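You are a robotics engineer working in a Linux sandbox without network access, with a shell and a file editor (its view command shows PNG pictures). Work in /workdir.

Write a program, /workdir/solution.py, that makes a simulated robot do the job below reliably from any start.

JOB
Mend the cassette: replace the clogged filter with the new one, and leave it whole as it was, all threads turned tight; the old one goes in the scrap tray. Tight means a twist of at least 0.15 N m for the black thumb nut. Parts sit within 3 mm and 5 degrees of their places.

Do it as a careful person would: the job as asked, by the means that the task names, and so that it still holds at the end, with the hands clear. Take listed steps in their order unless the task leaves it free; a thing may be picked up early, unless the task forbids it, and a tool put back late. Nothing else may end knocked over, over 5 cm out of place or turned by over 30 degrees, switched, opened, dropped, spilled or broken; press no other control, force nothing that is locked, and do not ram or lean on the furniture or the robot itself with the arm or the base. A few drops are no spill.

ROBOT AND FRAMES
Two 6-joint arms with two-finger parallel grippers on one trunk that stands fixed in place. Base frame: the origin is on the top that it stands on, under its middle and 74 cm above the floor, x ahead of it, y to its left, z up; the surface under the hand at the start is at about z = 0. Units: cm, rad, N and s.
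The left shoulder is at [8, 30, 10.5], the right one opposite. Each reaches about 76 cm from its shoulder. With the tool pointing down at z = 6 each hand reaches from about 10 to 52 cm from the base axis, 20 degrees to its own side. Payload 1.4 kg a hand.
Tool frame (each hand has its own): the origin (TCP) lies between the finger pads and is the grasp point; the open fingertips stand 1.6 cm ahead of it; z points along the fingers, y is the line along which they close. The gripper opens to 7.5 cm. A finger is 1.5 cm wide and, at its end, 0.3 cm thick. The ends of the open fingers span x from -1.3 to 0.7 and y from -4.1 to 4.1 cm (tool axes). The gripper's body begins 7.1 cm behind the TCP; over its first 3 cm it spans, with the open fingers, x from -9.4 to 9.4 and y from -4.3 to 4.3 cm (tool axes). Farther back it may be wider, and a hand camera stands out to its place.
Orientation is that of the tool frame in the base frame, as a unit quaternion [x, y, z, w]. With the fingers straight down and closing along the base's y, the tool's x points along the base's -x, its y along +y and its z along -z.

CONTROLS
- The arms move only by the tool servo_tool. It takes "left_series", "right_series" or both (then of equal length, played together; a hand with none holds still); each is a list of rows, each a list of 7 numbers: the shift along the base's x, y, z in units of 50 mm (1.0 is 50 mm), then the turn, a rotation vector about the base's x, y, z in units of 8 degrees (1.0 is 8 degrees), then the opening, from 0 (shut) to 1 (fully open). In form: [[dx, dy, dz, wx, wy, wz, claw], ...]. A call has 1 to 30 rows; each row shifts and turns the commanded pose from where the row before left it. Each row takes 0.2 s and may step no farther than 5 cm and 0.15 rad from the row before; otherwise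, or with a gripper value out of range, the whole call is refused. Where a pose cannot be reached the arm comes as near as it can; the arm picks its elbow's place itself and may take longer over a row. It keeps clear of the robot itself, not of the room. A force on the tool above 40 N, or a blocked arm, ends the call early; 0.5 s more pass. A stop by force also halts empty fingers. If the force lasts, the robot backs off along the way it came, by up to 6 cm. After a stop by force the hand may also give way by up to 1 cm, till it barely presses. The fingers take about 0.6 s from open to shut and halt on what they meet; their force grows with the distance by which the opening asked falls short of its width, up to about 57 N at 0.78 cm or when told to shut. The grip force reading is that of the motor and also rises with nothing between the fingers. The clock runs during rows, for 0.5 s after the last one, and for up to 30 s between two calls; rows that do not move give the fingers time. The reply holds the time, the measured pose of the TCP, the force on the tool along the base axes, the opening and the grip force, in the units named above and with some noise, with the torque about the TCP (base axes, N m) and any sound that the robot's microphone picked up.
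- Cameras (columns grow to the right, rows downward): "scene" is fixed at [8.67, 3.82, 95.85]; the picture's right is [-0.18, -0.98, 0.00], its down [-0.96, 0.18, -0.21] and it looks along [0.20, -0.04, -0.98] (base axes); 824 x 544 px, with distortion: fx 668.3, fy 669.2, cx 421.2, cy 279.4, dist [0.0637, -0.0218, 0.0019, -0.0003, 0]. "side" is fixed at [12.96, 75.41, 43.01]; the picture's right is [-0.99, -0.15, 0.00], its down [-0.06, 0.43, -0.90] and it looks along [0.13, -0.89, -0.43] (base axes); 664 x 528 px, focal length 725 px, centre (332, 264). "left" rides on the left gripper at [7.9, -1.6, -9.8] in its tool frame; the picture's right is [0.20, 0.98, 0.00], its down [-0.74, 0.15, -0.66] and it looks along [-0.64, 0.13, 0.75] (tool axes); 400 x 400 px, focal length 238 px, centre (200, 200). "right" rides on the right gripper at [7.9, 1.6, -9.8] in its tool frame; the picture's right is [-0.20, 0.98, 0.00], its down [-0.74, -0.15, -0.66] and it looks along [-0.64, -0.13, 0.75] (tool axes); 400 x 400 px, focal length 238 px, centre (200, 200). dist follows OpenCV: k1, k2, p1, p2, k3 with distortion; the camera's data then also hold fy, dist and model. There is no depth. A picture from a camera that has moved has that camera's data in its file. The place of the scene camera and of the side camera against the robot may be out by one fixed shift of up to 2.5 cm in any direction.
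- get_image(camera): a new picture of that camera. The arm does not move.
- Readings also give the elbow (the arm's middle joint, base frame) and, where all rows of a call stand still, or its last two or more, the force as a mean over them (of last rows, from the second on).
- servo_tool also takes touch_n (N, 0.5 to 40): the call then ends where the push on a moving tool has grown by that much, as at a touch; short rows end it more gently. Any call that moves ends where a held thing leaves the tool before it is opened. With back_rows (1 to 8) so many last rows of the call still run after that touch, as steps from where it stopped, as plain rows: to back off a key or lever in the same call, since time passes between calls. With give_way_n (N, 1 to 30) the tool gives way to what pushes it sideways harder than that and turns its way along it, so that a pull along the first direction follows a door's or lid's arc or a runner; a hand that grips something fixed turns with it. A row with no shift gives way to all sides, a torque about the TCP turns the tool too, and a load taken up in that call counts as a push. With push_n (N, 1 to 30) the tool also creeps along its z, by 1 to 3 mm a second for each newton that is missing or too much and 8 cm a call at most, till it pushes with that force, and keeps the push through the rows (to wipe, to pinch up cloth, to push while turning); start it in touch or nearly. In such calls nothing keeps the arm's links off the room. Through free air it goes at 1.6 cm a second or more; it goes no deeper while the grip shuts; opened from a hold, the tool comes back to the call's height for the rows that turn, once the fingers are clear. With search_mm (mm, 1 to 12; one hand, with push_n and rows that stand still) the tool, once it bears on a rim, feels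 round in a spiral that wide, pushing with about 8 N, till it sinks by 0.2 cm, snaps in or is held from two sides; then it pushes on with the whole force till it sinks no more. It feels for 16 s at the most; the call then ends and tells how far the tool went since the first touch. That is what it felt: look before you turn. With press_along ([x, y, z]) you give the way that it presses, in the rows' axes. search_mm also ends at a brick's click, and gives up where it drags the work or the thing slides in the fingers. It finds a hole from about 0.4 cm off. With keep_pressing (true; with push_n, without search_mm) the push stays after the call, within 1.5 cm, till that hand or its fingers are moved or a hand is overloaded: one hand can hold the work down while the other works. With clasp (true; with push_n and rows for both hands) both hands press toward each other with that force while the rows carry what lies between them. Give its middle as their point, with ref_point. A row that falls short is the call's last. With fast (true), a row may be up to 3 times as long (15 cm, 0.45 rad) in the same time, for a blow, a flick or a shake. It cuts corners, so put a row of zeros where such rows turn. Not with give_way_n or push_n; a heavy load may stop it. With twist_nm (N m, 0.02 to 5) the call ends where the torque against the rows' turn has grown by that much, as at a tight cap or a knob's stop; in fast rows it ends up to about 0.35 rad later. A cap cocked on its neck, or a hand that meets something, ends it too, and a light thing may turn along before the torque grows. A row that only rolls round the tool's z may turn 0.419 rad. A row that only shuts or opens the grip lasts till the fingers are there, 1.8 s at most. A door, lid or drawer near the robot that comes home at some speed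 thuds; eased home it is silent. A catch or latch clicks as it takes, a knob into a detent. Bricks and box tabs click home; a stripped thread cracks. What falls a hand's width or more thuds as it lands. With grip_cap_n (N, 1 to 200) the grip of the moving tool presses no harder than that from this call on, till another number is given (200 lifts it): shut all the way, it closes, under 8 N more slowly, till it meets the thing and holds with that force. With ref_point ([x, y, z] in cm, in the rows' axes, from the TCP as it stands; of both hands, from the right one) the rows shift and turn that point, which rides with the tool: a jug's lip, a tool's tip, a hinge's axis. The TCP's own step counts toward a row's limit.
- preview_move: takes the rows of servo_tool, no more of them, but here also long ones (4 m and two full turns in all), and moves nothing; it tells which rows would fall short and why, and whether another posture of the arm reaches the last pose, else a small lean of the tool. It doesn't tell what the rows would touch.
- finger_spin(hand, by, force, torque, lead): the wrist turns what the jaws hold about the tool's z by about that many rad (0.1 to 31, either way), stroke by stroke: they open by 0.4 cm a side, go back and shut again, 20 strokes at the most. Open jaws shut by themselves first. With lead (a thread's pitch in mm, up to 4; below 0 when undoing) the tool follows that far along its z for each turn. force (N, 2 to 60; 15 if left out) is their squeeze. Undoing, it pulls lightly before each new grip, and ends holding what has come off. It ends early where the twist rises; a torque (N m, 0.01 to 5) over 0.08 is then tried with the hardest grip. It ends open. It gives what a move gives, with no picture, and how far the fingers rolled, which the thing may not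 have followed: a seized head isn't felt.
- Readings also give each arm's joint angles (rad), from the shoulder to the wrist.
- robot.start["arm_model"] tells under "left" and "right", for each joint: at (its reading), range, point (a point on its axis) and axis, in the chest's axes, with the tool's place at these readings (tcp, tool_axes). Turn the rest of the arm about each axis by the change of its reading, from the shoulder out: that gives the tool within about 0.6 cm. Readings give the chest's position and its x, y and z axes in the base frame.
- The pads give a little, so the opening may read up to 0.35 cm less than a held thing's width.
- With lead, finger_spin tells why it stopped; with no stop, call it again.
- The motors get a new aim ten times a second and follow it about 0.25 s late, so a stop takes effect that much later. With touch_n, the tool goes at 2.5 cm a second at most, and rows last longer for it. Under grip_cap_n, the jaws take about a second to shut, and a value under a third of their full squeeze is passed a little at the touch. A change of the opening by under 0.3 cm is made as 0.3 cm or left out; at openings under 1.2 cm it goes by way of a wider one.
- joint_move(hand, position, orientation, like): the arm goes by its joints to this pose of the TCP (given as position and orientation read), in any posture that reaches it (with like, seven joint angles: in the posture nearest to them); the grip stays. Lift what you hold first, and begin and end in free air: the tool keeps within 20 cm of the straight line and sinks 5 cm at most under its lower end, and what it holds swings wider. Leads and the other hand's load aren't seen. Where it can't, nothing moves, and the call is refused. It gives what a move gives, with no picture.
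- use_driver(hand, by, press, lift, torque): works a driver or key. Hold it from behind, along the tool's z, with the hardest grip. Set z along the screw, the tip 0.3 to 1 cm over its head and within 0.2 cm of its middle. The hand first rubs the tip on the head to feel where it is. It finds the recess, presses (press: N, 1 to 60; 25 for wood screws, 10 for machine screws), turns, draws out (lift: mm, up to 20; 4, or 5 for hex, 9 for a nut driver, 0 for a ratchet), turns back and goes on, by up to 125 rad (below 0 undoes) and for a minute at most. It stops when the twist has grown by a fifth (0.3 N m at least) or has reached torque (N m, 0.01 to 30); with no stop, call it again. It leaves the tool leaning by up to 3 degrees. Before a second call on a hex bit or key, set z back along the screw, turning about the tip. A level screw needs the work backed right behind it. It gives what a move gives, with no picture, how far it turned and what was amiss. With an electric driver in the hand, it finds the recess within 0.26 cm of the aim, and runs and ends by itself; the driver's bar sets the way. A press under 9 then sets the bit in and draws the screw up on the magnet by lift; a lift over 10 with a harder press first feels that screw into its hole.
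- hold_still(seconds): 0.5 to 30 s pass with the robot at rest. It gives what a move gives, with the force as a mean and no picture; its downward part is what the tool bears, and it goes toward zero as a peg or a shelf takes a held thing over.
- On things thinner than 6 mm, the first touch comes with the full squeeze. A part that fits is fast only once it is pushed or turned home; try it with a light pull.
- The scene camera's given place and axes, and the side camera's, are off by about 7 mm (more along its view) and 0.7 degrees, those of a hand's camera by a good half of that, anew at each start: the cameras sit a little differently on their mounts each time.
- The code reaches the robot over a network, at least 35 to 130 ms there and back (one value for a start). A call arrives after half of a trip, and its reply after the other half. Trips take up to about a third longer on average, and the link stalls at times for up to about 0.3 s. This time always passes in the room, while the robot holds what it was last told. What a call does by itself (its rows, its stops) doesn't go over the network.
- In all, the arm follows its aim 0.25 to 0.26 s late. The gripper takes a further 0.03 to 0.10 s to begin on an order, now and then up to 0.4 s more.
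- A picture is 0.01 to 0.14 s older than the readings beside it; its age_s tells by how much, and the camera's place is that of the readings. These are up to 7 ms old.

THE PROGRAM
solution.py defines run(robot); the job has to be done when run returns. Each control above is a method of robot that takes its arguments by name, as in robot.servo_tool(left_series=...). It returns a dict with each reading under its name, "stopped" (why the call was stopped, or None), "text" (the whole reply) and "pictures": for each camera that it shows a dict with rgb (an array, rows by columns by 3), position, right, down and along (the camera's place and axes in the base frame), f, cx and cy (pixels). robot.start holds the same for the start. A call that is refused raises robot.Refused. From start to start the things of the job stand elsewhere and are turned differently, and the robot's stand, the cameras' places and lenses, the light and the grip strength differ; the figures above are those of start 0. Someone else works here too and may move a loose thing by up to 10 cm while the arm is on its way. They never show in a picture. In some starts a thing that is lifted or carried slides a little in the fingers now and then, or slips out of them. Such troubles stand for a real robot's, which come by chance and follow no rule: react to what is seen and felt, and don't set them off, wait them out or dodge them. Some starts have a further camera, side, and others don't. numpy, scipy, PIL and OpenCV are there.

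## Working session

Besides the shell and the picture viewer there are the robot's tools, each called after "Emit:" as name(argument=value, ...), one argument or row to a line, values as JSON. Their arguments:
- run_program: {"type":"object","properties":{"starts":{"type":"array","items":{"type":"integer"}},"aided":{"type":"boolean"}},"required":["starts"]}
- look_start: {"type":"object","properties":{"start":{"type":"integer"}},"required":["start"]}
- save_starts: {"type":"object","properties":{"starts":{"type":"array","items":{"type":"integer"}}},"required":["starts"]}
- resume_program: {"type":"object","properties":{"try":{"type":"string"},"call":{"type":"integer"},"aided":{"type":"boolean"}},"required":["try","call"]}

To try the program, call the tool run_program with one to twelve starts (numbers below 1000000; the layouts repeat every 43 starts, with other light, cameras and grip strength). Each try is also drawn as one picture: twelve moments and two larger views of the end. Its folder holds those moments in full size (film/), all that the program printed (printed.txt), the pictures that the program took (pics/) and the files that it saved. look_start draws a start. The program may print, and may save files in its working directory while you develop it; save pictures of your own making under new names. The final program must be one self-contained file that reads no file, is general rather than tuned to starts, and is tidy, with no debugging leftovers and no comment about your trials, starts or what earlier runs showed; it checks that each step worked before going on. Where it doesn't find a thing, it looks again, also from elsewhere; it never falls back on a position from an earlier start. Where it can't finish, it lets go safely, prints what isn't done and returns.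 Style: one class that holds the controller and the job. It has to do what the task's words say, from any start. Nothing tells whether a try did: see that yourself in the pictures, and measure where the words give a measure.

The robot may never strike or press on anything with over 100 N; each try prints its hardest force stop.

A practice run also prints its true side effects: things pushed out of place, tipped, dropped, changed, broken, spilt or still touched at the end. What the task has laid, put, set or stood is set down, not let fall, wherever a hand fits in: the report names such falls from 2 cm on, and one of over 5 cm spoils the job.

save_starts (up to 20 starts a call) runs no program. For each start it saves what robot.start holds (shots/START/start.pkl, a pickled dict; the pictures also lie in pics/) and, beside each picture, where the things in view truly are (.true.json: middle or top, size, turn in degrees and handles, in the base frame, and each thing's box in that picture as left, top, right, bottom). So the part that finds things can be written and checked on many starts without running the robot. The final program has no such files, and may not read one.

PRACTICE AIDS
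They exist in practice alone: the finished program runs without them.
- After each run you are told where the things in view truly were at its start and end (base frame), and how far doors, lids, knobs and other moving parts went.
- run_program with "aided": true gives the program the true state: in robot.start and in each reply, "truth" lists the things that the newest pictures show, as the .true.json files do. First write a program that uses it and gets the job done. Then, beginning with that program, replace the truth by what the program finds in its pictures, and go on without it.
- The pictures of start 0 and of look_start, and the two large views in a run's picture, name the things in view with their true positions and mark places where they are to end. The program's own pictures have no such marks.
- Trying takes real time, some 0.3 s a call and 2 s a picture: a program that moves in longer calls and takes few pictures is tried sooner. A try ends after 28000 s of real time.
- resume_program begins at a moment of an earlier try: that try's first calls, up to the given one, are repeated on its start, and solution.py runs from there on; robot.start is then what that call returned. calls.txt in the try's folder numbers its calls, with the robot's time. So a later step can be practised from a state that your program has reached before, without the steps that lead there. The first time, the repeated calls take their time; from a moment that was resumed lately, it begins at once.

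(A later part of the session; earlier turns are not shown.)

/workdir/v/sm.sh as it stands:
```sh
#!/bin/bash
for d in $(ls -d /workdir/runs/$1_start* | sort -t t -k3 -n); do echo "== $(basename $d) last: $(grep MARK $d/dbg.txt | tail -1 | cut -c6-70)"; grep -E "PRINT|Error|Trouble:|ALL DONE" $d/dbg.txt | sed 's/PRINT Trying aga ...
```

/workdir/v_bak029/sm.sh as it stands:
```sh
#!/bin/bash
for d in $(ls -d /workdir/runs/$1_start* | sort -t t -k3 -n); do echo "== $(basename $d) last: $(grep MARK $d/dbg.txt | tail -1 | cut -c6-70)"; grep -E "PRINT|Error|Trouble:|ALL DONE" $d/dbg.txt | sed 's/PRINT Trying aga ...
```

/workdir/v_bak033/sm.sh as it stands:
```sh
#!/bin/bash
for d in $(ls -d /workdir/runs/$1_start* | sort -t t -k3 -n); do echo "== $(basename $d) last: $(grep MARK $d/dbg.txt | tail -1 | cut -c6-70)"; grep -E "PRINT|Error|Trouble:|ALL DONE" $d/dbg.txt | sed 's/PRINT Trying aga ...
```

Emit:
run_program(
  starts=[39,23,18,1,4,6,9,10,11,13,14,15],
  aided=true,
)

```text
start 39: the program ran to its end; ended at 1795 s after 939 calls; force stops 0; side effects: fc nut0 is still touched; picture: runs/036_start39/film.png
truly, at the start (base frame, cm): cassette frame middle [33.4, -8.6, 2.8], turned -77.0 degrees; carbon pad middle [33.4, -8.6, 0.7], turned -77.0 degrees; new filter middle [16.7, 13.1, 0.8], turned -22.0 degrees; dust screen middle [33.4, -8.6, 3.1], turned -77.0 degrees; grille middle [33.4, -8.6, 3.9], turned -77.0 degrees; black thumb nut middle [31.1, 1.1, 5.0], turned -77.0 degrees; black thumb nut middle [35.7, -18.3, 5.0], turned -77.0 degrees; clogged filter middle [33.4, -8.6, 1.9], turned -77.0 degrees; scrap tray top [40.6, -35.7, 0.4], turned -64.0 degrees; battery lid middle [38.7, 29.2, 1.7], turned -90.0 degrees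; scrap tray middle [40.6, -35.7, 1.4], turned -64.0 degrees; black battery middle [31.9, 31.4, 1.5], turned -90.0 degrees; black battery middle [31.9, 27.0, 1.5], turned -90.0 degrees; parts board middle [32.9, 34.2, 0.8], turned -90.0 degrees; circuit board middle [35.9, 39.3, 2.1], turned -92.0 degrees; infrared window middle [25.3, 29.2, 1.4], turned -87.0 degrees
truly, at the end (base frame, cm): cassette frame middle [24.0, -30.6, 4.0], turned 129.0 degrees; carbon pad middle [24.2, -30.7, 1.9], turned 129.0 degrees; new filter middle [24.0, -30.6, 3.1], turned -51.0 degrees; dust screen middle [24.0, -30.6, 4.3], turned 129.0 degrees; grille middle [23.9, -30.6, 5.1], turned 129.0 degrees; black thumb nut middle [30.0, -38.3, 7.1], turned -24.0 degrees; black thumb nut middle [16.8, -24.1, 5.8], turned 10.0 degrees; clogged filter middle [41.5, -37.7, 1.2], turned -142.0 degrees; scrap tray top [41.6, -37.9, 0.4], turned -52.0 degrees; scrap tray middle [41.6, -37.9, 1.4], turned -52.0 degrees; circuit board middle [35.9, 39.3, 2.1], turned -92.0 degrees; key mat middle [26.1, 39.4, 1.2], turned -90.0 degrees; parts board middle [32.9, 34.2, 0.8], turned -90.0 degrees; black battery middle [31.9, 31.4, 1.5], turned -90.0 degrees; front shell middle [32.4, 63.3, 2.2], turned -89.0 degrees; infrared window middle [25.3, 29.2, 1.4], turned -87.0 degrees

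start 23: the program ran to its end; ended at 833 s after 429 calls; force stops 0; side effects: none; picture: runs/036_start23/film.png
truly, at the start (base frame, cm): cassette frame middle [27.7, -28.3, 2.8], turned -85.0 degrees; carbon pad middle [27.7, -28.3, 0.7], turned -85.0 degrees; new filter middle [13.2, -10.9, 0.8], turned 146.0 degrees; dust screen middle [27.7, -28.3, 3.1], turned -85.0 degrees; grille middle [27.7, -28.3, 3.9], turned -85.0 degrees; black thumb nut middle [26.9, -18.4, 5.0], turned -85.0 degrees; black thumb nut middle [28.6, -38.3, 5.0], turned -85.0 degrees; clogged filter middle [27.7, -28.3, 1.9], turned -85.0 degrees; scrap tray top [34.5, -57.5, 0.4], turned -118.0 degrees; circuit board middle [35.9, 19.3, 2.1], turned -92.0 degrees; remote control leaflet middle [58.3, 31.0, 13.3], turned -90.0 degrees; front shell middle [32.4, 43.3, 2.2], turned -89.0 degrees; parts board middle [32.9, 14.2, 0.8], turned -90.0 degrees; filter cassette leaflet middle [61.8, -27.6, 13.3], turned -94.0 degrees; parts board middle [32.9, 47.8, 0.8], turned -90.0 degrees; black battery middle [31.9, 7.0, 1.5], turned -90.0 degrees
truly, at the end (base frame, cm): cassette frame middle [26.0, -8.4, 2.8], turned -89.0 degrees; carbon pad middle [25.9, -8.4, 0.7], turned -89.0 degrees; new filter middle [13.2, -10.9, 0.8], turned 146.0 degrees; dust screen middle [37.0, -16.4, 0.4], turned -77.0 degrees; grille middle [16.3, 8.9, 0.4], turned -89.0 degrees; black thumb nut middle [18.0, 42.7, 0.7], turned -162.0 degrees; black thumb nut middle [19.7, -46.1, 0.7], turned -139.0 degrees; clogged filter middle [34.5, -57.5, 1.2], turned 153.0 degrees; scrap tray top [34.5, -57.5, 0.4], turned -118.0 degrees; front shell middle [32.4, 43.3, 2.2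], turned -89.0 degrees; parts board middle [32.9, 47.8, 0.8], turned -90.0 degrees; key mat middle [26.1, 19.4, 1.2], turned -90.0 degrees; circuit board middle [35.9, 19.3, 2.1], turned -92.0 degrees; parts board middle [32.9, 14.2, 0.8], turned -90.0 degrees; black battery middle [31.9, 11.4, 1.5], turned -90.0 degrees; infrared window middle [25.3, 9.2, 1.4], turned -87.0 degrees

start 18: the program ran to its end; ended at 1474 s after 763 calls; force stops 0; side effects: fc tray is still touched; picture: runs/036_start18/film.png
truly, at the start (base frame, cm): cassette frame middle [27.7, -1.0, 2.8], turned -69.0 degrees; new filter middle [15.8, 23.7, 0.8], turned -85.0 degrees; dust screen middle [27.7, -1.0, 3.1], turned -69.0 degrees; grille middle [27.7, -1.0, 3.9], turned -69.0 degrees; black thumb nut middle [24.1, 8.3, 5.0], turned -69.0 degrees; black thumb nut middle [31.4, -10.3, 5.0], turned -69.0 degrees; scrap tray top [28.5, -20.7, 0.4], turned -94.0 degrees; battery lid middle [28.7, 39.2, 1.7], turned -90.0 degrees; scrap tray middle [28.5, -20.7, 1.4], turned -94.0 degrees; black battery middle [21.9, 37.0, 1.5], turned -90.0 degrees; black battery middle [21.9, 41.4, 1.5], turned -90.0 degrees; parts board middle [22.9, 44.2, 0.8], turned -90.0 degrees; filter cassette leaflet middle [54.0, 8.1, 13.3], turned -89.0 degrees; circuit board middle [25.9, 49.3, 2.1], turned -92.0 degrees; infrared window middle [15.3, 39.2, 1.4], turned -87.0 degrees; remote control leaflet middle [48.3, 61.0, 13.3], turned -90.0 degrees
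truly, at the end (base frame, cm): cassette frame middle [27.6, -0.9, 2.8], turned -69.0 degrees; carbon pad middle [27.6, -0.9, 0.7], turned -69.0 degrees; new filter middle [27.6, -0.9, 1.9], turned -68.0 degrees; dust screen middle [27.6, -1.0, 3.1], turned -69.0 degrees; grille middle [27.5, -0.9, 3.9], turned -69.0 degrees; black thumb nut middle [27.1, 12.4, 0.7], turned -5.0 degrees; black thumb nut middle [29.1, -33.5, 0.7], turned -130.0 degrees; clogged filter middle [27.0, -20.6, 1.2], turned -170.0 degrees; scrap tray top [28.5, -20.7, 0.4], turned -94.0 degrees; scrap tray middle [28.5, -20.7, 1.4], turned -94.0 degrees; filter cassette leaflet middle [54.0, 8.1, 13.3], turned -89.0 degrees; black battery middle [21.9, 37.0, 1.5], turned -90.0 degrees; battery lid middle [28.7, 39.2, 1.7], turned -90.0 degrees; infrared window middle [15.3, 39.2, 1.4], turned -87.0 degrees; black battery middle [21.9, 41.4, 1.5], turned -90.0 degrees; parts board middle [22.9, 44.2, 0.8], turned -90.0 degrees

start 1: the program ran to its end; ended at 739 s after 375 calls; force stops 0; side effects: fc old is still touched; picture: runs/036_start1/film.png
truly, at the start (base frame, cm): cassette frame middle [36.0, 4.9, 2.8], turned -161.0 degrees; carbon pad middle [36.0, 4.9, 0.7], turned -161.0 degrees; new filter middle [29.4, 18.8, 0.8], turned -21.0 degrees; dust screen middle [36.0, 4.9, 3.1], turned -161.0 degrees; grille middle [36.0, 4.9, 3.9], turned -161.0 degrees; black thumb nut middle [45.4, 8.1, 5.0], turned -161.0 degrees; black thumb nut middle [26.5, 1.6, 5.0], turned -161.0 degrees; clogged filter middle [36.0, 4.9, 1.9], turned -161.0 degrees; scrap tray top [32.8, -24.4, 0.4], turned -28.0 degrees; battery lid middle [38.7, 34.2, 1.7], turned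 -90.0 degrees; black battery middle [31.9, 32.0, 1.5], turned -90.0 degrees; scrap tray middle [32.8, -24.4, 1.4], turned -28.0 degrees; black battery middle [31.9, 36.4, 1.5], turned -90.0 degrees; parts board middle [32.9, 39.2, 0.8], turned -90.0 degrees; circuit board middle [35.9, 44.3, 2.1], turned -92.0 degrees; infrared window middle [25.3, 34.2, 1.4], turned -87.0 degrees
truly, at the end (base frame, cm): cassette frame middle [27.6, -1.0, 2.8], turned -111.0 degrees; carbon pad middle [27.6, -1.1, 0.7], turned -111.0 degrees; new filter middle [29.4, 18.8, 0.8], turned -21.0 degrees; dust screen middle [38.3, -39.0, 0.4], turned -127.0 degrees; grille middle [18.8, 4.2, 0.4], turned -111.0 degrees; black thumb nut middle [38.9, 23.9, 0.7], turned -129.0 degrees; black thumb nut middle [23.9, -40.7, 0.7], turned 179.0 degrees; clogged filter middle [32.8, -24.5, 7.6], turned -117.0 degrees; scrap tray top [32.8, -24.4, 0.4], turned -28.0 degrees; scrap tray middle [32.8, -24.4, 1.4], turned -28.0 degrees; infrared window middle [25.3, 34.2, 1.4], turned -87.0 degrees; black battery middle [31.9, 36.4, 1.5], turned -90.0 degrees; key mat middle [26.1, 44.4, 1.2], turned -90.0 degrees; parts board middle [32.9, 39.2, 0.8], turned -90.0 degrees; black battery middle [31.9, 32.0, 1.5], turned -90.0 degrees; circuit board middle [35.9, 44.3, 2.1], turned -92.0 degrees

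start 4: the program ran to its end; ended at 749 s after 370 calls; force stops 0; side effects: none; picture: runs/036_start4/film.png
truly, at the start (base frame, cm): cassette frame middle [35.0, 2.2, 2.8], turned -126.0 degrees; carbon pad middle [35.0, 2.2, 0.7], turned -126.0 degrees; new filter middle [14.9, 7.2, 0.8], turned -150.0 degrees; dust screen middle [35.0, 2.2, 3.1], turned -126.0 degrees; grille middle [35.0, 2.2, 3.9], turned -126.0 degrees; black thumb nut middle [40.9, 10.2, 5.0], turned -126.0 degrees; black thumb nut middle [29.0, -5.9, 5.0], turned -126.0 degrees; clogged filter middle [35.0, 2.2, 1.9], turned -126.0 degrees; scrap tray top [24.7, -27.8, 0.4], turned -87.0 degrees; battery lid middle [33.7, 39.2, 1.7], turned -90.0 degrees; black battery middle [26.9, 37.0, 1.5], turned -90.0 degrees; scrap tray middle [24.7, -27.8, 1.4], turned -87.0 degrees; black battery middle [26.9, 41.4, 1.5], turned -90.0 degrees; parts board middle [27.9, 44.2, 0.8], turned -90.0 degrees; circuit board middle [30.9, 49.3, 2.1], turned -92.0 degrees; infrared window middle [20.3, 39.2, 1.4], turned -87.0 degrees
truly, at the end (base frame, cm): cassette frame middle [28.2, 1.3, 2.8], turned -111.0 degrees; carbon pad middle [28.2, 1.3, 0.7], turned -111.0 degrees; new filter middle [14.9, 7.2, 0.8], turned -150.0 degrees; dust screen middle [28.2, 1.3, 3.1], turned -111.0 degrees; grille middle [28.2, 1.3, 3.9], turned -111.0 degrees; black thumb nut middle [27.7, 29.5, 0.7], turned -178.0 degrees; black thumb nut middle [35.4, -14.8, 1.2], turned -162.0 degrees; clogged filter middle [28.2, 1.3, 1.9], turned -111.0 degrees; scrap tray top [24.7, -27.8, 0.4], turned -87.0 degrees; black battery middle [26.9, 37.0, 1.5], turned -90.0 degrees; scrap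 tray middle [24.7, -27.8, 1.4], turned -87.0 degrees; battery lid middle [33.7, 39.2, 1.7], turned -90.0 degrees; infrared window middle [20.3, 39.2, 1.4], turned -87.0 degrees; black battery middle [26.9, 41.4, 1.5], turned -90.0 degrees; parts board middle [27.9, 44.2, 0.8], turned -90.0 degrees; circuit board middle [30.9, 49.3, 2.1], turned -92.0 degrees

start 6: the program ran to its end; ended at 685 s after 361 calls; force stops 0; side effects: fc old is still touched; picture: runs/036_start6/film.png
truly, at the start (base frame, cm): cassette frame middle [38.9, 3.1, 2.8], turned -76.0 degrees; carbon pad middle [38.9, 3.1, 0.7], turned -76.0 degrees; new filter middle [20.1, 20.8, 0.8], turned -12.0 degrees; dust screen middle [38.9, 3.1, 3.1], turned -76.0 degrees; grille middle [38.9, 3.1, 3.9], turned -76.0 degrees; black thumb nut middle [36.5, 12.8, 5.0], turned -76.0 degrees; black thumb nut middle [41.3, -6.6, 5.0], turned -76.0 degrees; clogged filter middle [38.9, 3.1, 1.9], turned -76.0 degrees; scrap tray top [27.6, -25.8, 0.4], turned -97.0 degrees; battery lid middle [38.7, 39.2, 1.7], turned -90.0 degrees; black battery middle [31.9, 37.0, 1.5], turned -90.0 degrees; scrap tray middle [27.6, -25.8, 1.4], turned -97.0 degrees; black battery middle [31.9, 41.4, 1.5], turned -90.0 degrees; parts board middle [32.9, 44.2, 0.8], turned -90.0 degrees; infrared window middle [25.3, 39.2, 1.4], turned -87.0 degrees; circuit board middle [35.9, 49.3, 2.1], turned -92.0 degrees
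truly, at the end (base frame, cm): cassette frame middle [28.7, 1.6, 2.8], turned -83.0 degrees; carbon pad middle [28.7, 1.6, 0.7], turned -83.0 degrees; new filter middle [20.1, 20.8, 0.8], turned -12.0 degrees; dust screen middle [36.6, 15.2, 0.4], turned -82.0 degrees; grille middle [16.7, 1.4, 0.4], turned -83.0 degrees; black thumb nut middle [27.5, 29.2, 0.7], turned -148.0 degrees; black thumb nut middle [36.2, -15.0, 0.7], turned -178.0 degrees; clogged filter middle [27.6, -26.0, 7.2], turned 173.0 degrees; scrap tray middle [27.6, -25.8, 1.4], turned -97.0 degrees; infrared window middle [25.3, 39.2, 1.4], turned -87.0 degrees; black battery middle [31.9, 37.0, 1.5], turned -90.0 degrees; parts board middle [32.9, 44.2, 0.8], turned -90.0 degrees; key mat middle [26.1, 49.4, 1.2], turned -90.0 degrees; battery lid middle [38.7, 39.2, 1.7], turned -90.0 degrees; circuit board middle [35.9, 49.3, 2.1], turned -92.0 degrees; remote control leaflet middle [58.3, 61.0, 13.3], turned -90.0 degrees

start 9: the program ran to its end; ended at 1643 s after 908 calls; force stops 0; side effects: none; picture: runs/036_start9/film.png
truly, at the start (base frame, cm): cassette frame middle [23.7, -1.2, 2.8], turned -132.0 degrees; carbon pad middle [23.7, -1.2, 0.7], turned -132.0 degrees; new filter middle [28.9, 18.7, 0.8], turned -24.0 degrees; dust screen middle [23.7, -1.2, 3.1], turned -132.0 degrees; grille middle [23.7, -1.2, 3.9], turned -132.0 degrees; black thumb nut middle [30.4, 6.3, 5.0], turned -132.0 degrees; black thumb nut middle [17.1, -8.7, 5.0], turned -132.0 degrees; clogged filter middle [23.7, -1.2, 1.9], turned -132.0 degrees; scrap tray top [24.2, -27.1, 0.4], turned -72.0 degrees; battery lid middle [33.7, 39.2, 1.7], turned -90.0 degrees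; black battery middle [26.9, 37.0, 1.5], turned -90.0 degrees; scrap tray middle [24.2, -27.1, 1.4], turned -72.0 degrees; parts board middle [27.9, 44.2, 0.8], turned -90.0 degrees; circuit board middle [30.9, 49.3, 2.1], turned -92.0 degrees; infrared window middle [20.3, 39.2, 1.4], turned -87.0 degrees; filter cassette leaflet middle [56.5, -5.2, 13.3], turned -90.0 degrees
truly, at the end (base frame, cm): cassette frame middle [23.7, -0.9, 2.8], turned -131.0 degrees; carbon pad middle [23.7, -1.0, 0.7], turned -131.0 degrees; new filter middle [23.7, -1.0, 1.9], turned -131.0 degrees; dust screen middle [23.8, -0.9, 3.1], turned -131.0 degrees; grille middle [23.7, -0.9, 3.9], turned -131.0 degrees; black thumb nut middle [30.3, 6.6, 5.0], turned 36.0 degrees; black thumb nut middle [17.1, -8.5, 5.0], turned 75.0 degrees; clogged filter middle [24.1, -26.9, 1.2], turned -162.0 degrees; scrap tray top [24.2, -27.1, 0.4], turned -72.0 degrees; black battery middle [26.9, 37.0, 1.5], turned -90.0 degrees; black battery middle [26.9, 41.4, 1.5], turned -90.0 degrees; infrared window middle [20.3, 39.2, 1.4], turned -87.0 degrees; battery lid middle [33.7, 39.2, 1.7], turned -90.0 degrees; parts board middle [27.9, 44.2, 0.8], turned -90.0 degrees; scrap tray middle [24.2, -27.1, 1.4], turned -72.0 degrees; circuit board middle [30.9, 49.3, 2.1], turned -92.0 degrees

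start 10: the program ran to its end; ended at 2160 s after 1109 calls; force stops 0; side effects: none; picture: runs/036_start10/film.png
truly, at the start (base frame, cm): cassette frame middle [32.7, -0.1, 2.8], turned -62.0 degrees; carbon pad middle [32.7, -0.1, 0.7], turned -62.0 degrees; new filter middle [18.4, 7.3, 0.8], turned -98.0 degrees; dust screen middle [32.7, -0.1, 3.1], turned -62.0 degrees; grille middle [32.7, -0.1, 3.9], turned -62.0 degrees; black thumb nut middle [28.0, 8.7, 5.0], turned -62.0 degrees; black thumb nut middle [37.3, -9.0, 5.0], turned -62.0 degrees; clogged filter middle [32.7, -0.1, 1.9], turned -62.0 degrees; scrap tray top [30.0, -18.7, 0.4], turned -89.0 degrees; scrap tray middle [30.0, -18.7, 1.4], turned -89.0 degrees; battery lid middle [33.7, 44.2, 1.7], turned -90.0 degrees; black battery middle [26.9, 42.0, 1.5], turned -90.0 degrees; filter cassette leaflet middle [56.1, 14.6, 13.3], turned -89.0 degrees; black battery middle [26.9, 46.4, 1.5], turned -90.0 degrees; parts board middle [27.9, 49.2, 0.8], turned -90.0 degrees; infrared window middle [20.3, 44.2, 1.4], turned -87.0 degrees
truly, at the end (base frame, cm): cassette frame middle [32.1, 0.2, 2.8], turned -64.0 degrees; carbon pad middle [32.1, 0.2, 0.7], turned -64.0 degrees; new filter middle [32.1, 0.2, 1.9], turned -64.0 degrees; dust screen middle [32.1, 0.1, 3.1], turned -64.0 degrees; grille middle [32.0, 0.2, 3.9], turned -64.0 degrees; black thumb nut middle [27.7, 9.1, 5.0], turned -123.0 degrees; black thumb nut middle [36.5, -8.8, 5.0], turned 137.0 degrees; clogged filter middle [29.8, -26.6, 1.2], turned -177.0 degrees; scrap tray top [29.9, -26.8, 0.4], turned -88.0 degrees; black battery middle [26.9, 42.0, 1.5], turned -90.0 degrees;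 battery lid middle [33.7, 44.2, 1.7], turned -90.0 degrees; scrap tray middle [29.9, -26.8, 1.4], turned -88.0 degrees; parts board middle [27.9, 49.2, 0.8], turned -90.0 degrees; circuit board middle [30.9, 54.3, 2.1], turned -92.0 degrees; key mat middle [21.1, 54.4, 1.2], turned -90.0 degrees; filter cassette leaflet middle [56.1, 14.6, 13.3], turned -89.0 degrees

start 11: the program ran to its end; ended at 1372 s after 681 calls; force stops 0; side effects: none; picture: runs/036_start11/film.png
truly, at the start (base frame, cm): cassette frame middle [23.8, -1.3, 2.8], turned -77.0 degrees; carbon pad middle [23.8, -1.3, 0.7], turned -77.0 degrees; new filter middle [31.4, 19.2, 0.8], turned 2.0 degrees; dust screen middle [23.8, -1.3, 3.1], turned -77.0 degrees; grille middle [23.8, -1.3, 3.9], turned -77.0 degrees; black thumb nut middle [21.6, 8.4, 5.0], turned -77.0 degrees; black thumb nut middle [25.9, -11.1, 5.0], turned -77.0 degrees; clogged filter middle [23.8, -1.3, 1.9], turned -77.0 degrees; scrap tray top [28.2, -27.5, 0.4], turned -91.0 degrees; battery lid middle [38.7, 39.2, 1.7], turned -90.0 degrees; black battery middle [31.9, 37.0, 1.5], turned -90.0 degrees; scrap tray middle [28.2, -27.5, 1.4], turned -91.0 degrees; black battery middle [31.9, 41.4, 1.5], turned -90.0 degrees; parts board middle [32.9, 44.2, 0.8], turned -90.0 degrees; circuit board middle [35.9, 49.3, 2.1], turned -92.0 degrees; key mat middle [26.1, 49.4, 1.2], turned -90.0 degrees
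truly, at the end (base frame, cm): cassette frame middle [23.1, -1.6, 2.8], turned -84.0 degrees; carbon pad middle [23.2, -1.6, 0.7], turned -84.0 degrees; new filter middle [23.1, -1.6, 1.9], turned -84.0 degrees; dust screen middle [23.2, -1.6, 3.1], turned -84.0 degrees; grille middle [23.1, -1.6, 3.9], turned -84.0 degrees; black thumb nut middle [22.1, 8.3, 5.0], turned 91.0 degrees; black thumb nut middle [24.2, -11.6, 5.0], turned 169.0 degrees; clogged filter middle [28.2, -27.5, 1.2], turned 179.0 degrees; scrap tray top [28.2, -27.5, 0.4], turned -91.0 degrees; infrared window middle [25.3, 39.2, 1.4], turned -87.0 degrees; black battery middle [31.9, 37.0, 1.5], turned -90.0 degrees; black battery middle [31.9, 41.4, 1.5], turned -90.0 degrees; scrap tray middle [28.2, -27.5, 1.4], turned -91.0 degrees; key mat middle [26.1, 49.4, 1.2], turned -90.0 degrees; parts board middle [32.9, 44.2, 0.8], turned -90.0 degrees; battery lid middle [38.7, 39.2, 1.7], turned -90.0 degrees

start 13: the program ran to its end; ended at 683 s after 352 calls; force stops 0; side effects: fc old is still touched; picture: runs/036_start13/film.png
truly, at the start (base frame, cm): cassette frame middle [35.6, 4.2, 2.8], turned -81.0 degrees; carbon pad middle [35.6, 4.2, 0.7], turned -81.0 degrees; new filter middle [14.9, 11.4, 0.8], turned 111.0 degrees; dust screen middle [35.6, 4.2, 3.1], turned -81.0 degrees; grille middle [35.6, 4.2, 3.9], turned -81.0 degrees; black thumb nut middle [34.2, 14.1, 5.0], turned -81.0 degrees; black thumb nut middle [37.1, -5.7, 5.0], turned -81.0 degrees; clogged filter middle [35.6, 4.2, 1.9], turned -81.0 degrees; scrap tray top [36.5, -20.7, 0.4], turned -106.0 degrees; scrap tray middle [36.5, -20.7, 1.4], turned -106.0 degrees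; battery lid middle [38.7, 44.2, 1.7], turned -90.0 degrees; black battery middle [31.9, 42.0, 1.5], turned -90.0 degrees; black battery middle [31.9, 46.4, 1.5], turned -90.0 degrees; infrared window middle [25.3, 44.2, 1.4], turned -87.0 degrees; parts board middle [32.9, 49.2, 0.8], turned -90.0 degrees; circuit board middle [35.9, 54.3, 2.1], turned -92.0 degrees
truly, at the end (base frame, cm): cassette frame middle [28.1, 2.2, 2.8], turned -82.0 degrees; carbon pad middle [28.1, 2.2, 0.7], turned -82.0 degrees; new filter middle [14.9, 11.4, 0.8], turned 111.0 degrees; dust screen middle [18.2, -12.7, 0.4], turned -94.0 degrees; grille middle [30.6, 23.4, 0.4], turned -47.0 degrees; black thumb nut middle [36.6, 32.4, 0.7], turned -127.0 degrees; black thumb nut middle [29.3, -31.5, 0.7], turned -177.0 degrees; clogged filter middle [35.4, -20.5, 7.5], turned 165.0 degrees; scrap tray middle [36.5, -20.7, 1.4], turned -106.0 degrees; parts board middle [32.9, 49.2, 0.8], turned -90.0 degrees; key mat middle [26.1, 54.4, 1.2], turned -90.0 degrees; circuit board middle [35.9, 54.3, 2.1], turned -92.0 degrees; filter cassette leaflet middle [62.1, 5.5, 13.3], turned -94.0 degrees; front shell middle [32.4, 78.3, 2.2], turned -89.0 degrees; remote control leaflet middle [58.3, 66.0, 13.3], turned -90.0 degrees

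start 14: the program ran to its end; ended at 1171 s after 560 calls; force stops 0; side effects: fc filter is still touched; picture: runs/036_start14/film.png
truly, at the start (base frame, cm): cassette frame middle [28.7, 0.7, 2.8], turned -147.0 degrees; carbon pad middle [28.7, 0.7, 0.7], turned -147.0 degrees; new filter middle [34.5, 20.7, 0.8], turned 13.0 degrees; dust screen middle [28.7, 0.7, 3.1], turned -147.0 degrees; grille middle [28.7, 0.7, 3.9], turned -147.0 degrees; black thumb nut middle [37.1, 6.1, 5.0], turned -147.0 degrees; black thumb nut middle [20.3, -4.8, 5.0], turned -147.0 degrees; clogged filter middle [28.7, 0.7, 1.9], turned -147.0 degrees; scrap tray top [31.5, -18.0, 0.4], turned -73.0 degrees; scrap tray middle [31.5, -18.0, 1.4], turned -73.0 degrees; battery lid middle [38.7, 44.2, 1.7], turned -90.0 degrees; black battery middle [31.9, 42.0, 1.5], turned -90.0 degrees; infrared window middle [25.3, 44.2, 1.4], turned -87.0 degrees; parts board middle [32.9, 49.2, 0.8], turned -90.0 degrees; circuit board middle [35.9, 54.3, 2.1], turned -92.0 degrees; key mat middle [26.1, 54.4, 1.2], turned -90.0 degrees
truly, at the end (base frame, cm): cassette frame middle [24.3, 11.2, 2.8], turned -84.0 degrees; carbon pad middle [24.2, 11.2, 0.7], turned -84.0 degrees; new filter middle [24.3, 10.1, 4.2], turned -84.0 degrees; dust screen middle [30.5, 29.7, 0.4], turned -165.0 degrees; grille middle [12.6, 3.7, 0.4], turned -105.0 degrees; black thumb nut middle [38.3, 13.6, 0.7], turned -161.0 degrees; black thumb nut middle [36.8, -29.3, 0.7], turned -169.0 degrees; clogged filter middle [31.4, -17.9, 1.2], turned -163.0 degrees; scrap tray top [31.5, -18.0, 0.4], turned -73.0 degrees; scrap tray middle [31.5, -18.0, 1.4], turned -73.0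 degrees; black battery middle [31.9, 42.0, 1.5], turned -90.0 degrees; infrared window middle [25.3, 44.2, 1.4], turned -87.0 degrees; battery lid middle [38.7, 44.2, 1.7], turned -90.0 degrees; black battery middle [31.9, 46.4, 1.5], turned -90.0 degrees; parts board middle [32.9, 49.2, 0.8], turned -90.0 degrees; filter cassette leaflet middle [64.8, 2.7, 13.3], turned -95.0 degrees

start 15: the program ran to its end; ended at 1422 s after 745 calls; force stops 0; side effects: fc tray is still touched; picture: runs/036_start15/film.png
truly, at the start (base frame, cm): cassette frame middle [30.3, -11.8, 2.8], turned -21.0 degrees; carbon pad middle [30.3, -11.8, 0.7], turned -21.0 degrees; new filter middle [21.6, 21.3, 0.8], turned 14.0 degrees; dust screen middle [30.3, -11.8, 3.1], turned -21.0 degrees; grille middle [30.3, -11.8, 3.9], turned -21.0 degrees; black thumb nut middle [21.0, -8.2, 5.0], turned -21.0 degrees; black thumb nut middle [39.6, -15.5, 5.0], turned -21.0 degrees; clogged filter middle [30.3, -11.8, 1.9], turned -21.0 degrees; scrap tray top [28.5, -32.6, 0.4], turned -83.0 degrees; battery lid middle [33.7, 34.2, 1.7], turned -90.0 degrees; scrap tray middle [28.5, -32.6, 1.4], turned -83.0 degrees; black battery middle [26.9, 32.0, 1.5], turned -90.0 degrees; black battery middle [26.9, 36.4, 1.5], turned -90.0 degrees; parts board middle [27.9, 39.2, 0.8], turned -90.0 degrees; circuit board middle [30.9, 44.3, 2.1], turned -92.0 degrees; infrared window middle [20.3, 34.2, 1.4], turned -87.0 degrees
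truly, at the end (base frame, cm): cassette frame middle [26.2, -4.0, 2.8], turned -71.0 degrees; carbon pad middle [26.3, -4.0, 0.7], turned -71.0 degrees; new filter middle [26.3, -4.0, 1.9], turned -71.0 degrees; dust screen middle [26.3, -4.0, 3.1], turned -71.0 degrees; grille middle [26.3, -4.0, 3.9], turned -71.0 degrees; black thumb nut middle [19.2, 8.5, 0.7], turned -65.0 degrees; black thumb nut middle [37.8, -18.9, 0.7], turned -134.0 degrees; clogged filter middle [28.5, -32.1, 1.2], turned -173.0 degrees; scrap tray top [28.5, -32.6, 0.4], turned -83.0 degrees; scrap tray middle [28.5, -32.6, 1.4], turned -83.0 degrees; filter cassette leaflet middle [56.1, -4.4, 13.3], turned -96.0 degrees; black battery middle [26.9, 32.0, 1.5], turned -90.0 degrees; infrared window middle [20.3, 34.2, 1.4], turned -87.0 degrees; battery lid middle [33.7, 34.2, 1.7], turned -90.0 degrees; black battery middle [26.9, 36.4, 1.5], turned -90.0 degrees; parts board middle [27.9, 39.2, 0.8], turned -90.0 degrees
```

```bash
cd /workdir/v && ./sm.sh 036 150 14; grep -H '!!' ../runs/036*/dbg.txt | grep -v "torque grew" | cut -c9-200 | head -30
```

```text
== 036_start1 last: take off the screen call 358 t 706.30 cpu 21.08 23:42:03
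      1 the screen slipped out of the right hand.
      1 UnboundLocalError: cannot access local variable 'cut_short' where it is not associated with a value
== 036_start4 last: take off the left nut call 179 t 349.40 cpu 13.64 23:29:47
      1 PRINT DROP right nut [ 28.55 -12.29   6.76 -23.44]
      1 the right nut slipped out of the right hand.
      2 the right hand did not get its grip.
      1 the right nut was not where it had been.
      2 there is no room to put the right nut down.
      1 <run_path>.Trouble: there is no room to put the right nut down
== 036_start6 last: take off the screen call 344 t 651.80 cpu 23.05 23:40:57
      1 PRINT DROP screen [ 28.52   1.34   6.37 -82.28]
      1 the screen slipped out of the left hand.
      1 UnboundLocalError: cannot access local variable 'cut_short' where it is not associated with a value
== 036_start9 last: put the cassette back in its place call 907 t 1638.30 cpu 39.99 0
      1 PRINT DROP new filter [ 29.17  19.1    5.16 -22.91]
      1 the new filter slipped out of the left hand.
      1 PRINT DROP screen [ 38.45  25.95   7.1  -15.53]
      1 the screen slipped out of the left hand.
      1 PRINT DROP grille [23.18 -1.06  6.84 -1.9 ]
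      1 the grille slipped out of the right hand.
      1 ALL DONE
== 036_start10 last: put the cassette back in its place call 1108 t 2155.80 cpu 74.23 
      1 PRINT DROP left nut [30.05 20.49  6.97 -3.68]
      1 the left nut slipped out of the left hand.
      1 the right hand did not get its grip.
      1 the new filter did not go home.
      1 a place is out of the left hand's reach.
      2 the screen cannot be found.
      1 PRINT DROP screen [  34.99  -31.37    1.2  -177.48]
      1 the screen slipped out of the right hand.
      1 PRINT DROP grille [ 38.38  17.93   2.04 -81.23]
      1 the grille slipped out of the left hand.
      1 ALL DONE
== 036_start11 last: put the cassette back in its place call 680 t 1367.80 cpu 31.51 0
      1 PRINT DROP screen [ 36.04  -7.13   5.73 -76.75]
      1 the screen slipped out of the right hand.
      1 ALL DONE
== 036_start13 last: take off the screen call 337 t 654.10 cpu 18.57 23:41:01
      1 PRINT DROP grille [ 28.28   1.75   4.33 -82.56]
      1 the grille slipped out of the left hand.
      1 UnboundLocalError: cannot access local variable 'cut_short' where it is not associated with a value
== 036_start14 last: put the clogged filter in the scrap tray call 401 t 819.80 cpu 31
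      1 PRINT DROP grille [24.42  1.17  6.16 74.54]
      1 the grille slipped out of the left hand.
      1 the clogged filter was not where it had been.
      1 PRINT DROP clogged filter [ 31.38 -17.61   5.75  17.89]
      1 the clogged filter slipped out of the right hand.
      1 the new filter did not go home.
      1 a place is out of the left hand's reach.
      4 the new filter did not go home.
      1 <run_path>.Trouble: the new filter did not go home
== 036_start15 last: put in the grille call 524 t 1015.20 cpu 35.47 23:48:05
      1 PRINT DROP screen [ 27.88 -29.15   6.64  30.65]
      1 the screen slipped out of the right hand.
      1 PRINT DROP new filter [ 25.22   0.01   6.45 -78.35]
      1 the new filter slipped out of the left hand.
      1 the right hand did not get its grip.
      1 the screen was not where it had been.
      6 the left hand did not get its grip.
      1 <run_path>.Trouble: the left hand did not get its grip
== 036_start18 last: put in the grille call 530 t 1035.00 cpu 33.55 23:47:21
      1 PRINT DROP screen [22.9  -0.99  7.45 42.7 ]
      1 the screen slipped out of the left hand.
      1 PRINT DROP clogged filter [  28.48  -20.32    6.56 -166.46]
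      1 the clogged filter slipped out of the right hand.
      1 PRINT DROP grille [27.32 -0.42  6.92 13.18]
      1 the grille slipped out of the left hand.
      6 the left hand did not get its grip.
      1 <run_path>.Trouble: the left hand did not get its grip
== 036_start23 last: put the clogged filter in the scrap tray call 415 t 815.90 cpu 32
      1 PRINT DROP grille [ 17.06   9.     3.93 -88.96]
      1 the grille slipped out of the right hand.
      1 PRINT DROP screen [ 37.19 -15.97   6.99 -77.19]
      1 the screen slipped out of the right hand.
      6 the right hand did not arrive (it lags behind).
      1 <run_path>.Trouble: the right hand did not arrive (it lags behind)
== 036_start39 last: tighten the left nut call 620 t 1166.70 cpu 34.79 23:54:40
      1 PRINT DROP new filter [27.54 -2.12  7.08 -9.39]
      1 the new filter slipped out of the left hand.
      1 PRINT DROP grille [  34.96  -14.06    7.08 -100.4 ]
      1 the grille slipped out of the right hand.
      1 PRINT DROP right nut [ 26.28 -11.57   7.06 -39.54]
      1 the right nut slipped out of the right hand.
      5 the grille cannot be found.
      1 <run_path>.Trouble: the grille cannot be found
036_start1/dbg.txt:   !! 326 650.60 {'stopped': 'stopped in row 15 (right hand): the held thing left the tool; the commanded pose is now the measured one'}
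036_start10/dbg.txt:   !! 952 1830.60 {'left hand out of reach, approached as far as the arm can': "row 1 (row 1: the arm can't take that pose from this posture; short by 0.0 cm and 0.07 rad)"
036_start14/dbg.txt:   !! 445 907.60 {'left hand out of reach, approached as far as the arm can': 'row 14 (row 14: joint 6 at its end (1 is at the shoulder); short by 0.2 cm and 0.052 rad)'}
036_start23/dbg.txt:   !! 417 821.80 {'right hand out of reach, approached as far as the arm can': "row 20 (row 20: the arm would meet the robot's body; short by 0.4 cm and 0.052 rad)"}
036_start23/dbg.txt:   !! 419 823.70 {'right hand out of reach, approached as far as the arm can': "row 1 (row 1: the arm would meet the robot's body; short by 0.7 cm and 0.087 rad)"}
036_start23/dbg.txt:   !! 421 825.70 {'right hand out of reach, approached as far as the arm can': "row 1 (row 1: the arm would meet the robot's body; short by 0.7 cm and 0.087 rad)"}
036_start23/dbg.txt:   !! 423 827.60 {'right hand out of reach, approached as far as the arm can': "row 1 (row 1: the arm would meet the robot's body; short by 0.7 cm and 0.087 rad)"}
036_start23/dbg.txt:   !! 425 829.50 {'right hand out of reach, approached as far as the arm can': "row 1 (row 1: the arm would meet the robot's body; short by 0.7 cm and 0.087 rad)"}
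036_start23/dbg.txt:   !! 427 831.40 {'right hand out of reach, approached as far as the arm can': "row 1 (row 1: the arm would meet the robot's body; short by 0.7 cm and 0.087 rad)"}
036_start23/dbg.txt:   !! 429 833.30 {'right hand out of reach, approached as far as the arm can': "row 1 (row 1: the arm would meet the robot's body; short by 0.7 cm and 0.087 rad)"}
```

```bash
cd /workdir/runs && for s in 1 6; do tail -42 036_start$s/dbg.txt | grep -v '^    \(self\|r=\|return\|try\|\^\|~\)' | grep -v "in f$" | cut -c1-140; echo; done
```

```text
  recognise view clogged filter -> 0.14
  grasp right [  26.97   -1.2     3.1  -110.07] 5 20 @ 363 716.80
   settle right [  26.97   -1.2     4.6  -110.07] 0.20 -> 0.12
   descend right [  26.97   -1.2     3.1  -110.07] 0.40 -> -0.01
   settle right [  26.97   -1.2     3.1  -110.07] 0.15 -> 0.09
    grasp 63 [-0.02  0.02 -0.05  0.25  0.9  -0.32]
 locate right tray @ 373 734.60
 take clogged filter .. @ 373 734.60
 set_down right [ 32.48 -24.43   0.4   62.75] @ 373 734.60
    grasp 64 [-0.05 -0.    0.    0.02 -0.19  0.05]
Traceback (most recent call last):
  File "solution.py", line 1595, in run
  File "solution.py", line 1618, in exp
    x.persist(step,*a);x.tr('frame','screen','grille','nut','filter');x.mark(name);x.save()
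  File "solution.py", line 1012, in persist
  File "solution.py", line 1225, in discard
  File "solution.py", line 1124, in set_down
  File "solution.py", line 1610, in _move
    if k: s.follow(h,path[:k])
          ~~~~~~~~^^^^^^^^^^^^
  File "solution.py", line 458, in follow
  File "solution.py", line 438, in play
    arm.lag = np.zeros(6) if cut_short else commands[-1] - arm.q
                             ^^^^^^^^^
UnboundLocalError: cannot access local variable 'cut_short' where it is not associated with a value


  recognise view clogged filter -> 0.09
  grasp right [ 28.39   1.42   3.1  -82.35] 5 20 @ 350 666.20
   settle right [ 28.39   1.42   4.6  -82.35] 0.20 -> 0.19
   descend right [ 28.39   1.42   3.1  -82.35] 0.40 -> 0.08
   settle right [ 28.39   1.42   3.1  -82.35] 0.15 -> 0.11
    grasp 59 [ 0.02 -0.01 -0.15  0.07 -0.35  0.01]
 locate right tray @ 359 680.60
 take clogged filter .. @ 359 680.60
 set_down right [ 27.28 -25.92   0.4  173.31] @ 359 680.60
    grasp 60 [ 0.15 -0.    0.    0.08  0.02  0.03]
Traceback (most recent call last):
  File "solution.py", line 1595, in run
  File "solution.py", line 1618, in exp
    x.persist(step,*a);x.tr('frame','screen','grille','nut','filter');x.mark(name);x.save()
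  File "solution.py", line 1012, in persist
  File "solution.py", line 1225, in discard
  File "solution.py", line 1124, in set_down
  File "solution.py", line 1610, in _move
    if k: s.follow(h,path[:k])
          ~~~~~~~~^^^^^^^^^^^^
  File "solution.py", line 458, in follow
  File "solution.py", line 438, in play
    arm.lag = np.zeros(6) if cut_short else commands[-1] - arm.q
                             ^^^^^^^^^
UnboundLocalError: cannot access local variable 'cut_short' where it is not associated with a value
```

```bash
cd /workdir/runs && f(){ awk "/$2/{f=1} f" 036_start$1/dbg.txt | grep -v "learn\|settle" | cut -c1-${4:-135} | head -$3; echo; }; f 23 "MARK put the clogged" 9; f 18 "MARK put in the grille" 32;  f 15 "MARK put in the grille" 20; f 14 "MARK put the clogged" 42
```

```text
MARK put the clogged filter in the scrap tray call 415 t 815.90 cpu 32.36 23:44:02
build_in new filter @ 415 815.90
 take new filter .. @ 415 815.90
   !! 417 821.80 {'right hand out of reach, approached as far as the arm can': "row 20 (row 20: the arm would meet the robot's body; sh
PRINT Trying again: the right hand did not arrive (it lags behind).
build_in new filter @ 417 821.80
 take new filter .. @ 417 821.80
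   !! 419 823.70 {'right hand out of reach, approached as far as the arm can': "row 1 (row 1: the arm would meet the robot's body; shor
PRINT Trying again: the right hand did not arrive (it lags behind).

MARK put in the grille call 530 t 1035.00 cpu 33.55 23:47:21
screw_on left @ 530 1035.00
 start_nut left @ 530 1035.00
  take left nut .. .. @ 530 1035.00
   recognise view left nut -> 0.20
   grasp left [ 35.78  29.91   1.55 174.66] 2.60 20 @ 533 1040.50
    descend left [ 35.78  29.91   1.85 174.66] 0.40 -> -0.06
    descend left [ 35.78  29.91   1.3  174.66] -> 0.19
     grasp 101 [-0.02  0.05 -0.21 -0.06  0.01  0.  ]
  locate left grille 2 @ 543 1058.40
     grasp 102 [ 0.02  0.01 -0.04 -0.01  0.01  0.  ]
   recognise view grille -> 0.19
     grasp 103 [-0.   -0.    0.01  0.02 -0.01  0.  ]
   recognise view grille -> 0.08
    grasp 104 [-0.01 -0.01  0.01  0.02  0.   -0.  ]
  recognise view grille -> 0.02
  guide_home left [23.76  8.59  4.92 54.14] 0.68 @ 551 1079.90
     grasp 105 [ 0.01 -0.   -0.01  0.01 -0.01  0.  ]
   descend left [  23.8     8.57    6.89 -155.86] -> 0.26
      grasp 106 [ 0.02  0.   -0.02  0.    0.01  0.  ]
   sunk left [  23.8     8.57    6.89 -155.86] 0.25 -> True
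   descend left [  23.79    8.55    6.63 -155.86] -> 0.52
      grasp 107 [ 0.   -0.   -0.    0.01  0.01  0.  ]
   sunk left [  23.79    8.55    6.63 -155.86] 0.50 -> False
   stir left [  23.79    8.55    6.63 -155.86] 0.50 @ 563 1100.00
       grasp 108 [ 0.   -0.   -0.    0.01  0.01 -0.  ]
    sunk left [  23.79    8.55    6.63 -155.86] 0.50 -> False
       grasp 109 [ 0.01  0.   -0.01  0.01  0.    0.  ]
    sunk left [  23.79    8.55    6.63 -155.86] 0.50 -> False
       grasp 110 [-0. -0.  0.  0.  0.  0.]
    sunk left [  23.79    8.55    6.63 -155.86] 0.50 -> True
 clamp right @ 574 1128.90

MARK put in the grille call 524 t 1015.20 cpu 35.47 23:48:05
screw_on left @ 524 1015.20
 start_nut left @ 524 1015.20
  take left nut .. .. @ 524 1015.20
   recognise view left nut -> 0.19
   grasp left [ 18.01  -7.05   1.55 109.15] 2.60 20 @ 527 1018.70
    descend left [ 18.01  -7.05   1.85 109.15] 0.40 -> -0.01
    descend left [ 18.01  -7.05   1.3  109.15] -> 0.27
     grasp 101 [ 0.02 -0.01  0.09  0.04 -0.01 -0.  ]
  locate left grille 2 @ 538 1038.80
     grasp 102 [ 0.01 -0.   -0.01  0.03 -0.01 -0.  ]
   recognise view grille -> 0.07
     grasp 103 [-0.   -0.01 -0.01  0.03 -0.01 -0.  ]
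   recognise view grille -> 0.08
    grasp 104 [ 0.04  0.04 -0.43 -0.06 -0.01 -0.  ]
  recognise view grille -> 0.05
  guide_home left [ 22.91   5.3    4.92 108.87] 0.68 @ 545 1053.30
     grasp 105 [-0.01  0.   -0.01 -0.03 -0.01 -0.  ]
   descend left [  22.95    5.25    7.01 -161.13] -> 0.15
      grasp 106 [ 0.    0.    0.   -0.02 -0.   -0.  ]

MARK put the clogged filter in the scrap tray call 401 t 819.80 cpu 31.21 23:43:40
build_in new filter @ 401 819.80
 take new filter .. @ 401 819.80
  recognise view new filter -> 1.18
  recognise view new filter -> 0.03
  grasp left [  33.81   21.71    2.   -172.03] 5 20 @ 407 828.70
   descend left [  33.81   21.71    2.   -172.03] 0.40 -> 0.01
    grasp 79 [-0.05  0.01 -0.11  0.03  0.58 -0.11]
 locate left frame 2 @ 416 843.80
    grasp 80 [-2.09 -0.01  0.02 -0.25 -0.05  0.04]
  recognise view frame -> 0.12
 guide_home left [ 24.3    6.81   1.1  -96.29] 1.60 @ 418 846.80
    grasp 81 [ 0.17 -0.01 -0.33  0.1  -8.53  0.02]
  descend left [24.05  4.54  4.31 83.76] -> 0.99
     grasp 82 [ -0.05   0.    -0.7    0.35 -16.97   0.25]
  sunk left [24.05  4.54  4.31 83.76] 0.25 -> False
  stir left [24.05  4.54  4.31 83.76] 0.25 @ 429 869.90
      grasp 83 [ 0.67  0.01  0.24 -0.02 -0.57 -0.08]
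   sunk left [24.05  4.54  4.31 83.76] 0.25 -> False
      grasp 84 [ 0.08  0.01  0.23  0.31  0.07 -0.16]
   sunk left [24.05  4.54  4.31 83.76] 0.25 -> False
      grasp 85 [-0.52  0.01  0.2   0.08  0.33  0.01]
   sunk left [24.05  4.54  4.31 83.76] 0.25 -> False
PRINT Trying again: the new filter did not go home.
build_in new filter @ 438 895.30
 take new filter .. @ 438 895.30
 locate left frame 2 @ 438 895.30
    grasp 86 [ 0.5   0.01  0.11  0.08  1.3  -0.33]
  recognise view frame -> 1.11
 guide_home left [23.57  7.31  1.1  85.25] 1.60 @ 442 901.10
   !! 445 907.60 {'left hand out of reach, approached as far as the arm can': 'row 14 (row 14: joint 6 at its end (1 is at the shoulder
    grasp 87 [ 0.47  0.01  0.31 -0.    8.65 -0.26]
PRINT Trying again: a place is out of the left hand's reach.
build_in new filter @ 447 909.60
 take new filter .. @ 447 909.60
 locate left frame 2 @ 447 909.60
    grasp 88 [ 0.63 -0.    0.01 -0.25  0.16  0.07]
  recognise view frame -> 4.86
    grasp 89 [ 1.53 -0.   -0.01 -0.12  0.1  -0.02]
  recognise view frame -> 0.05
 guide_home left [ 23.87  10.47   1.1  -83.31] 1.60 @ 451 915.20
    grasp 90 [-0.62  0.01 -0.01 -0.    0.09  0.13]
```

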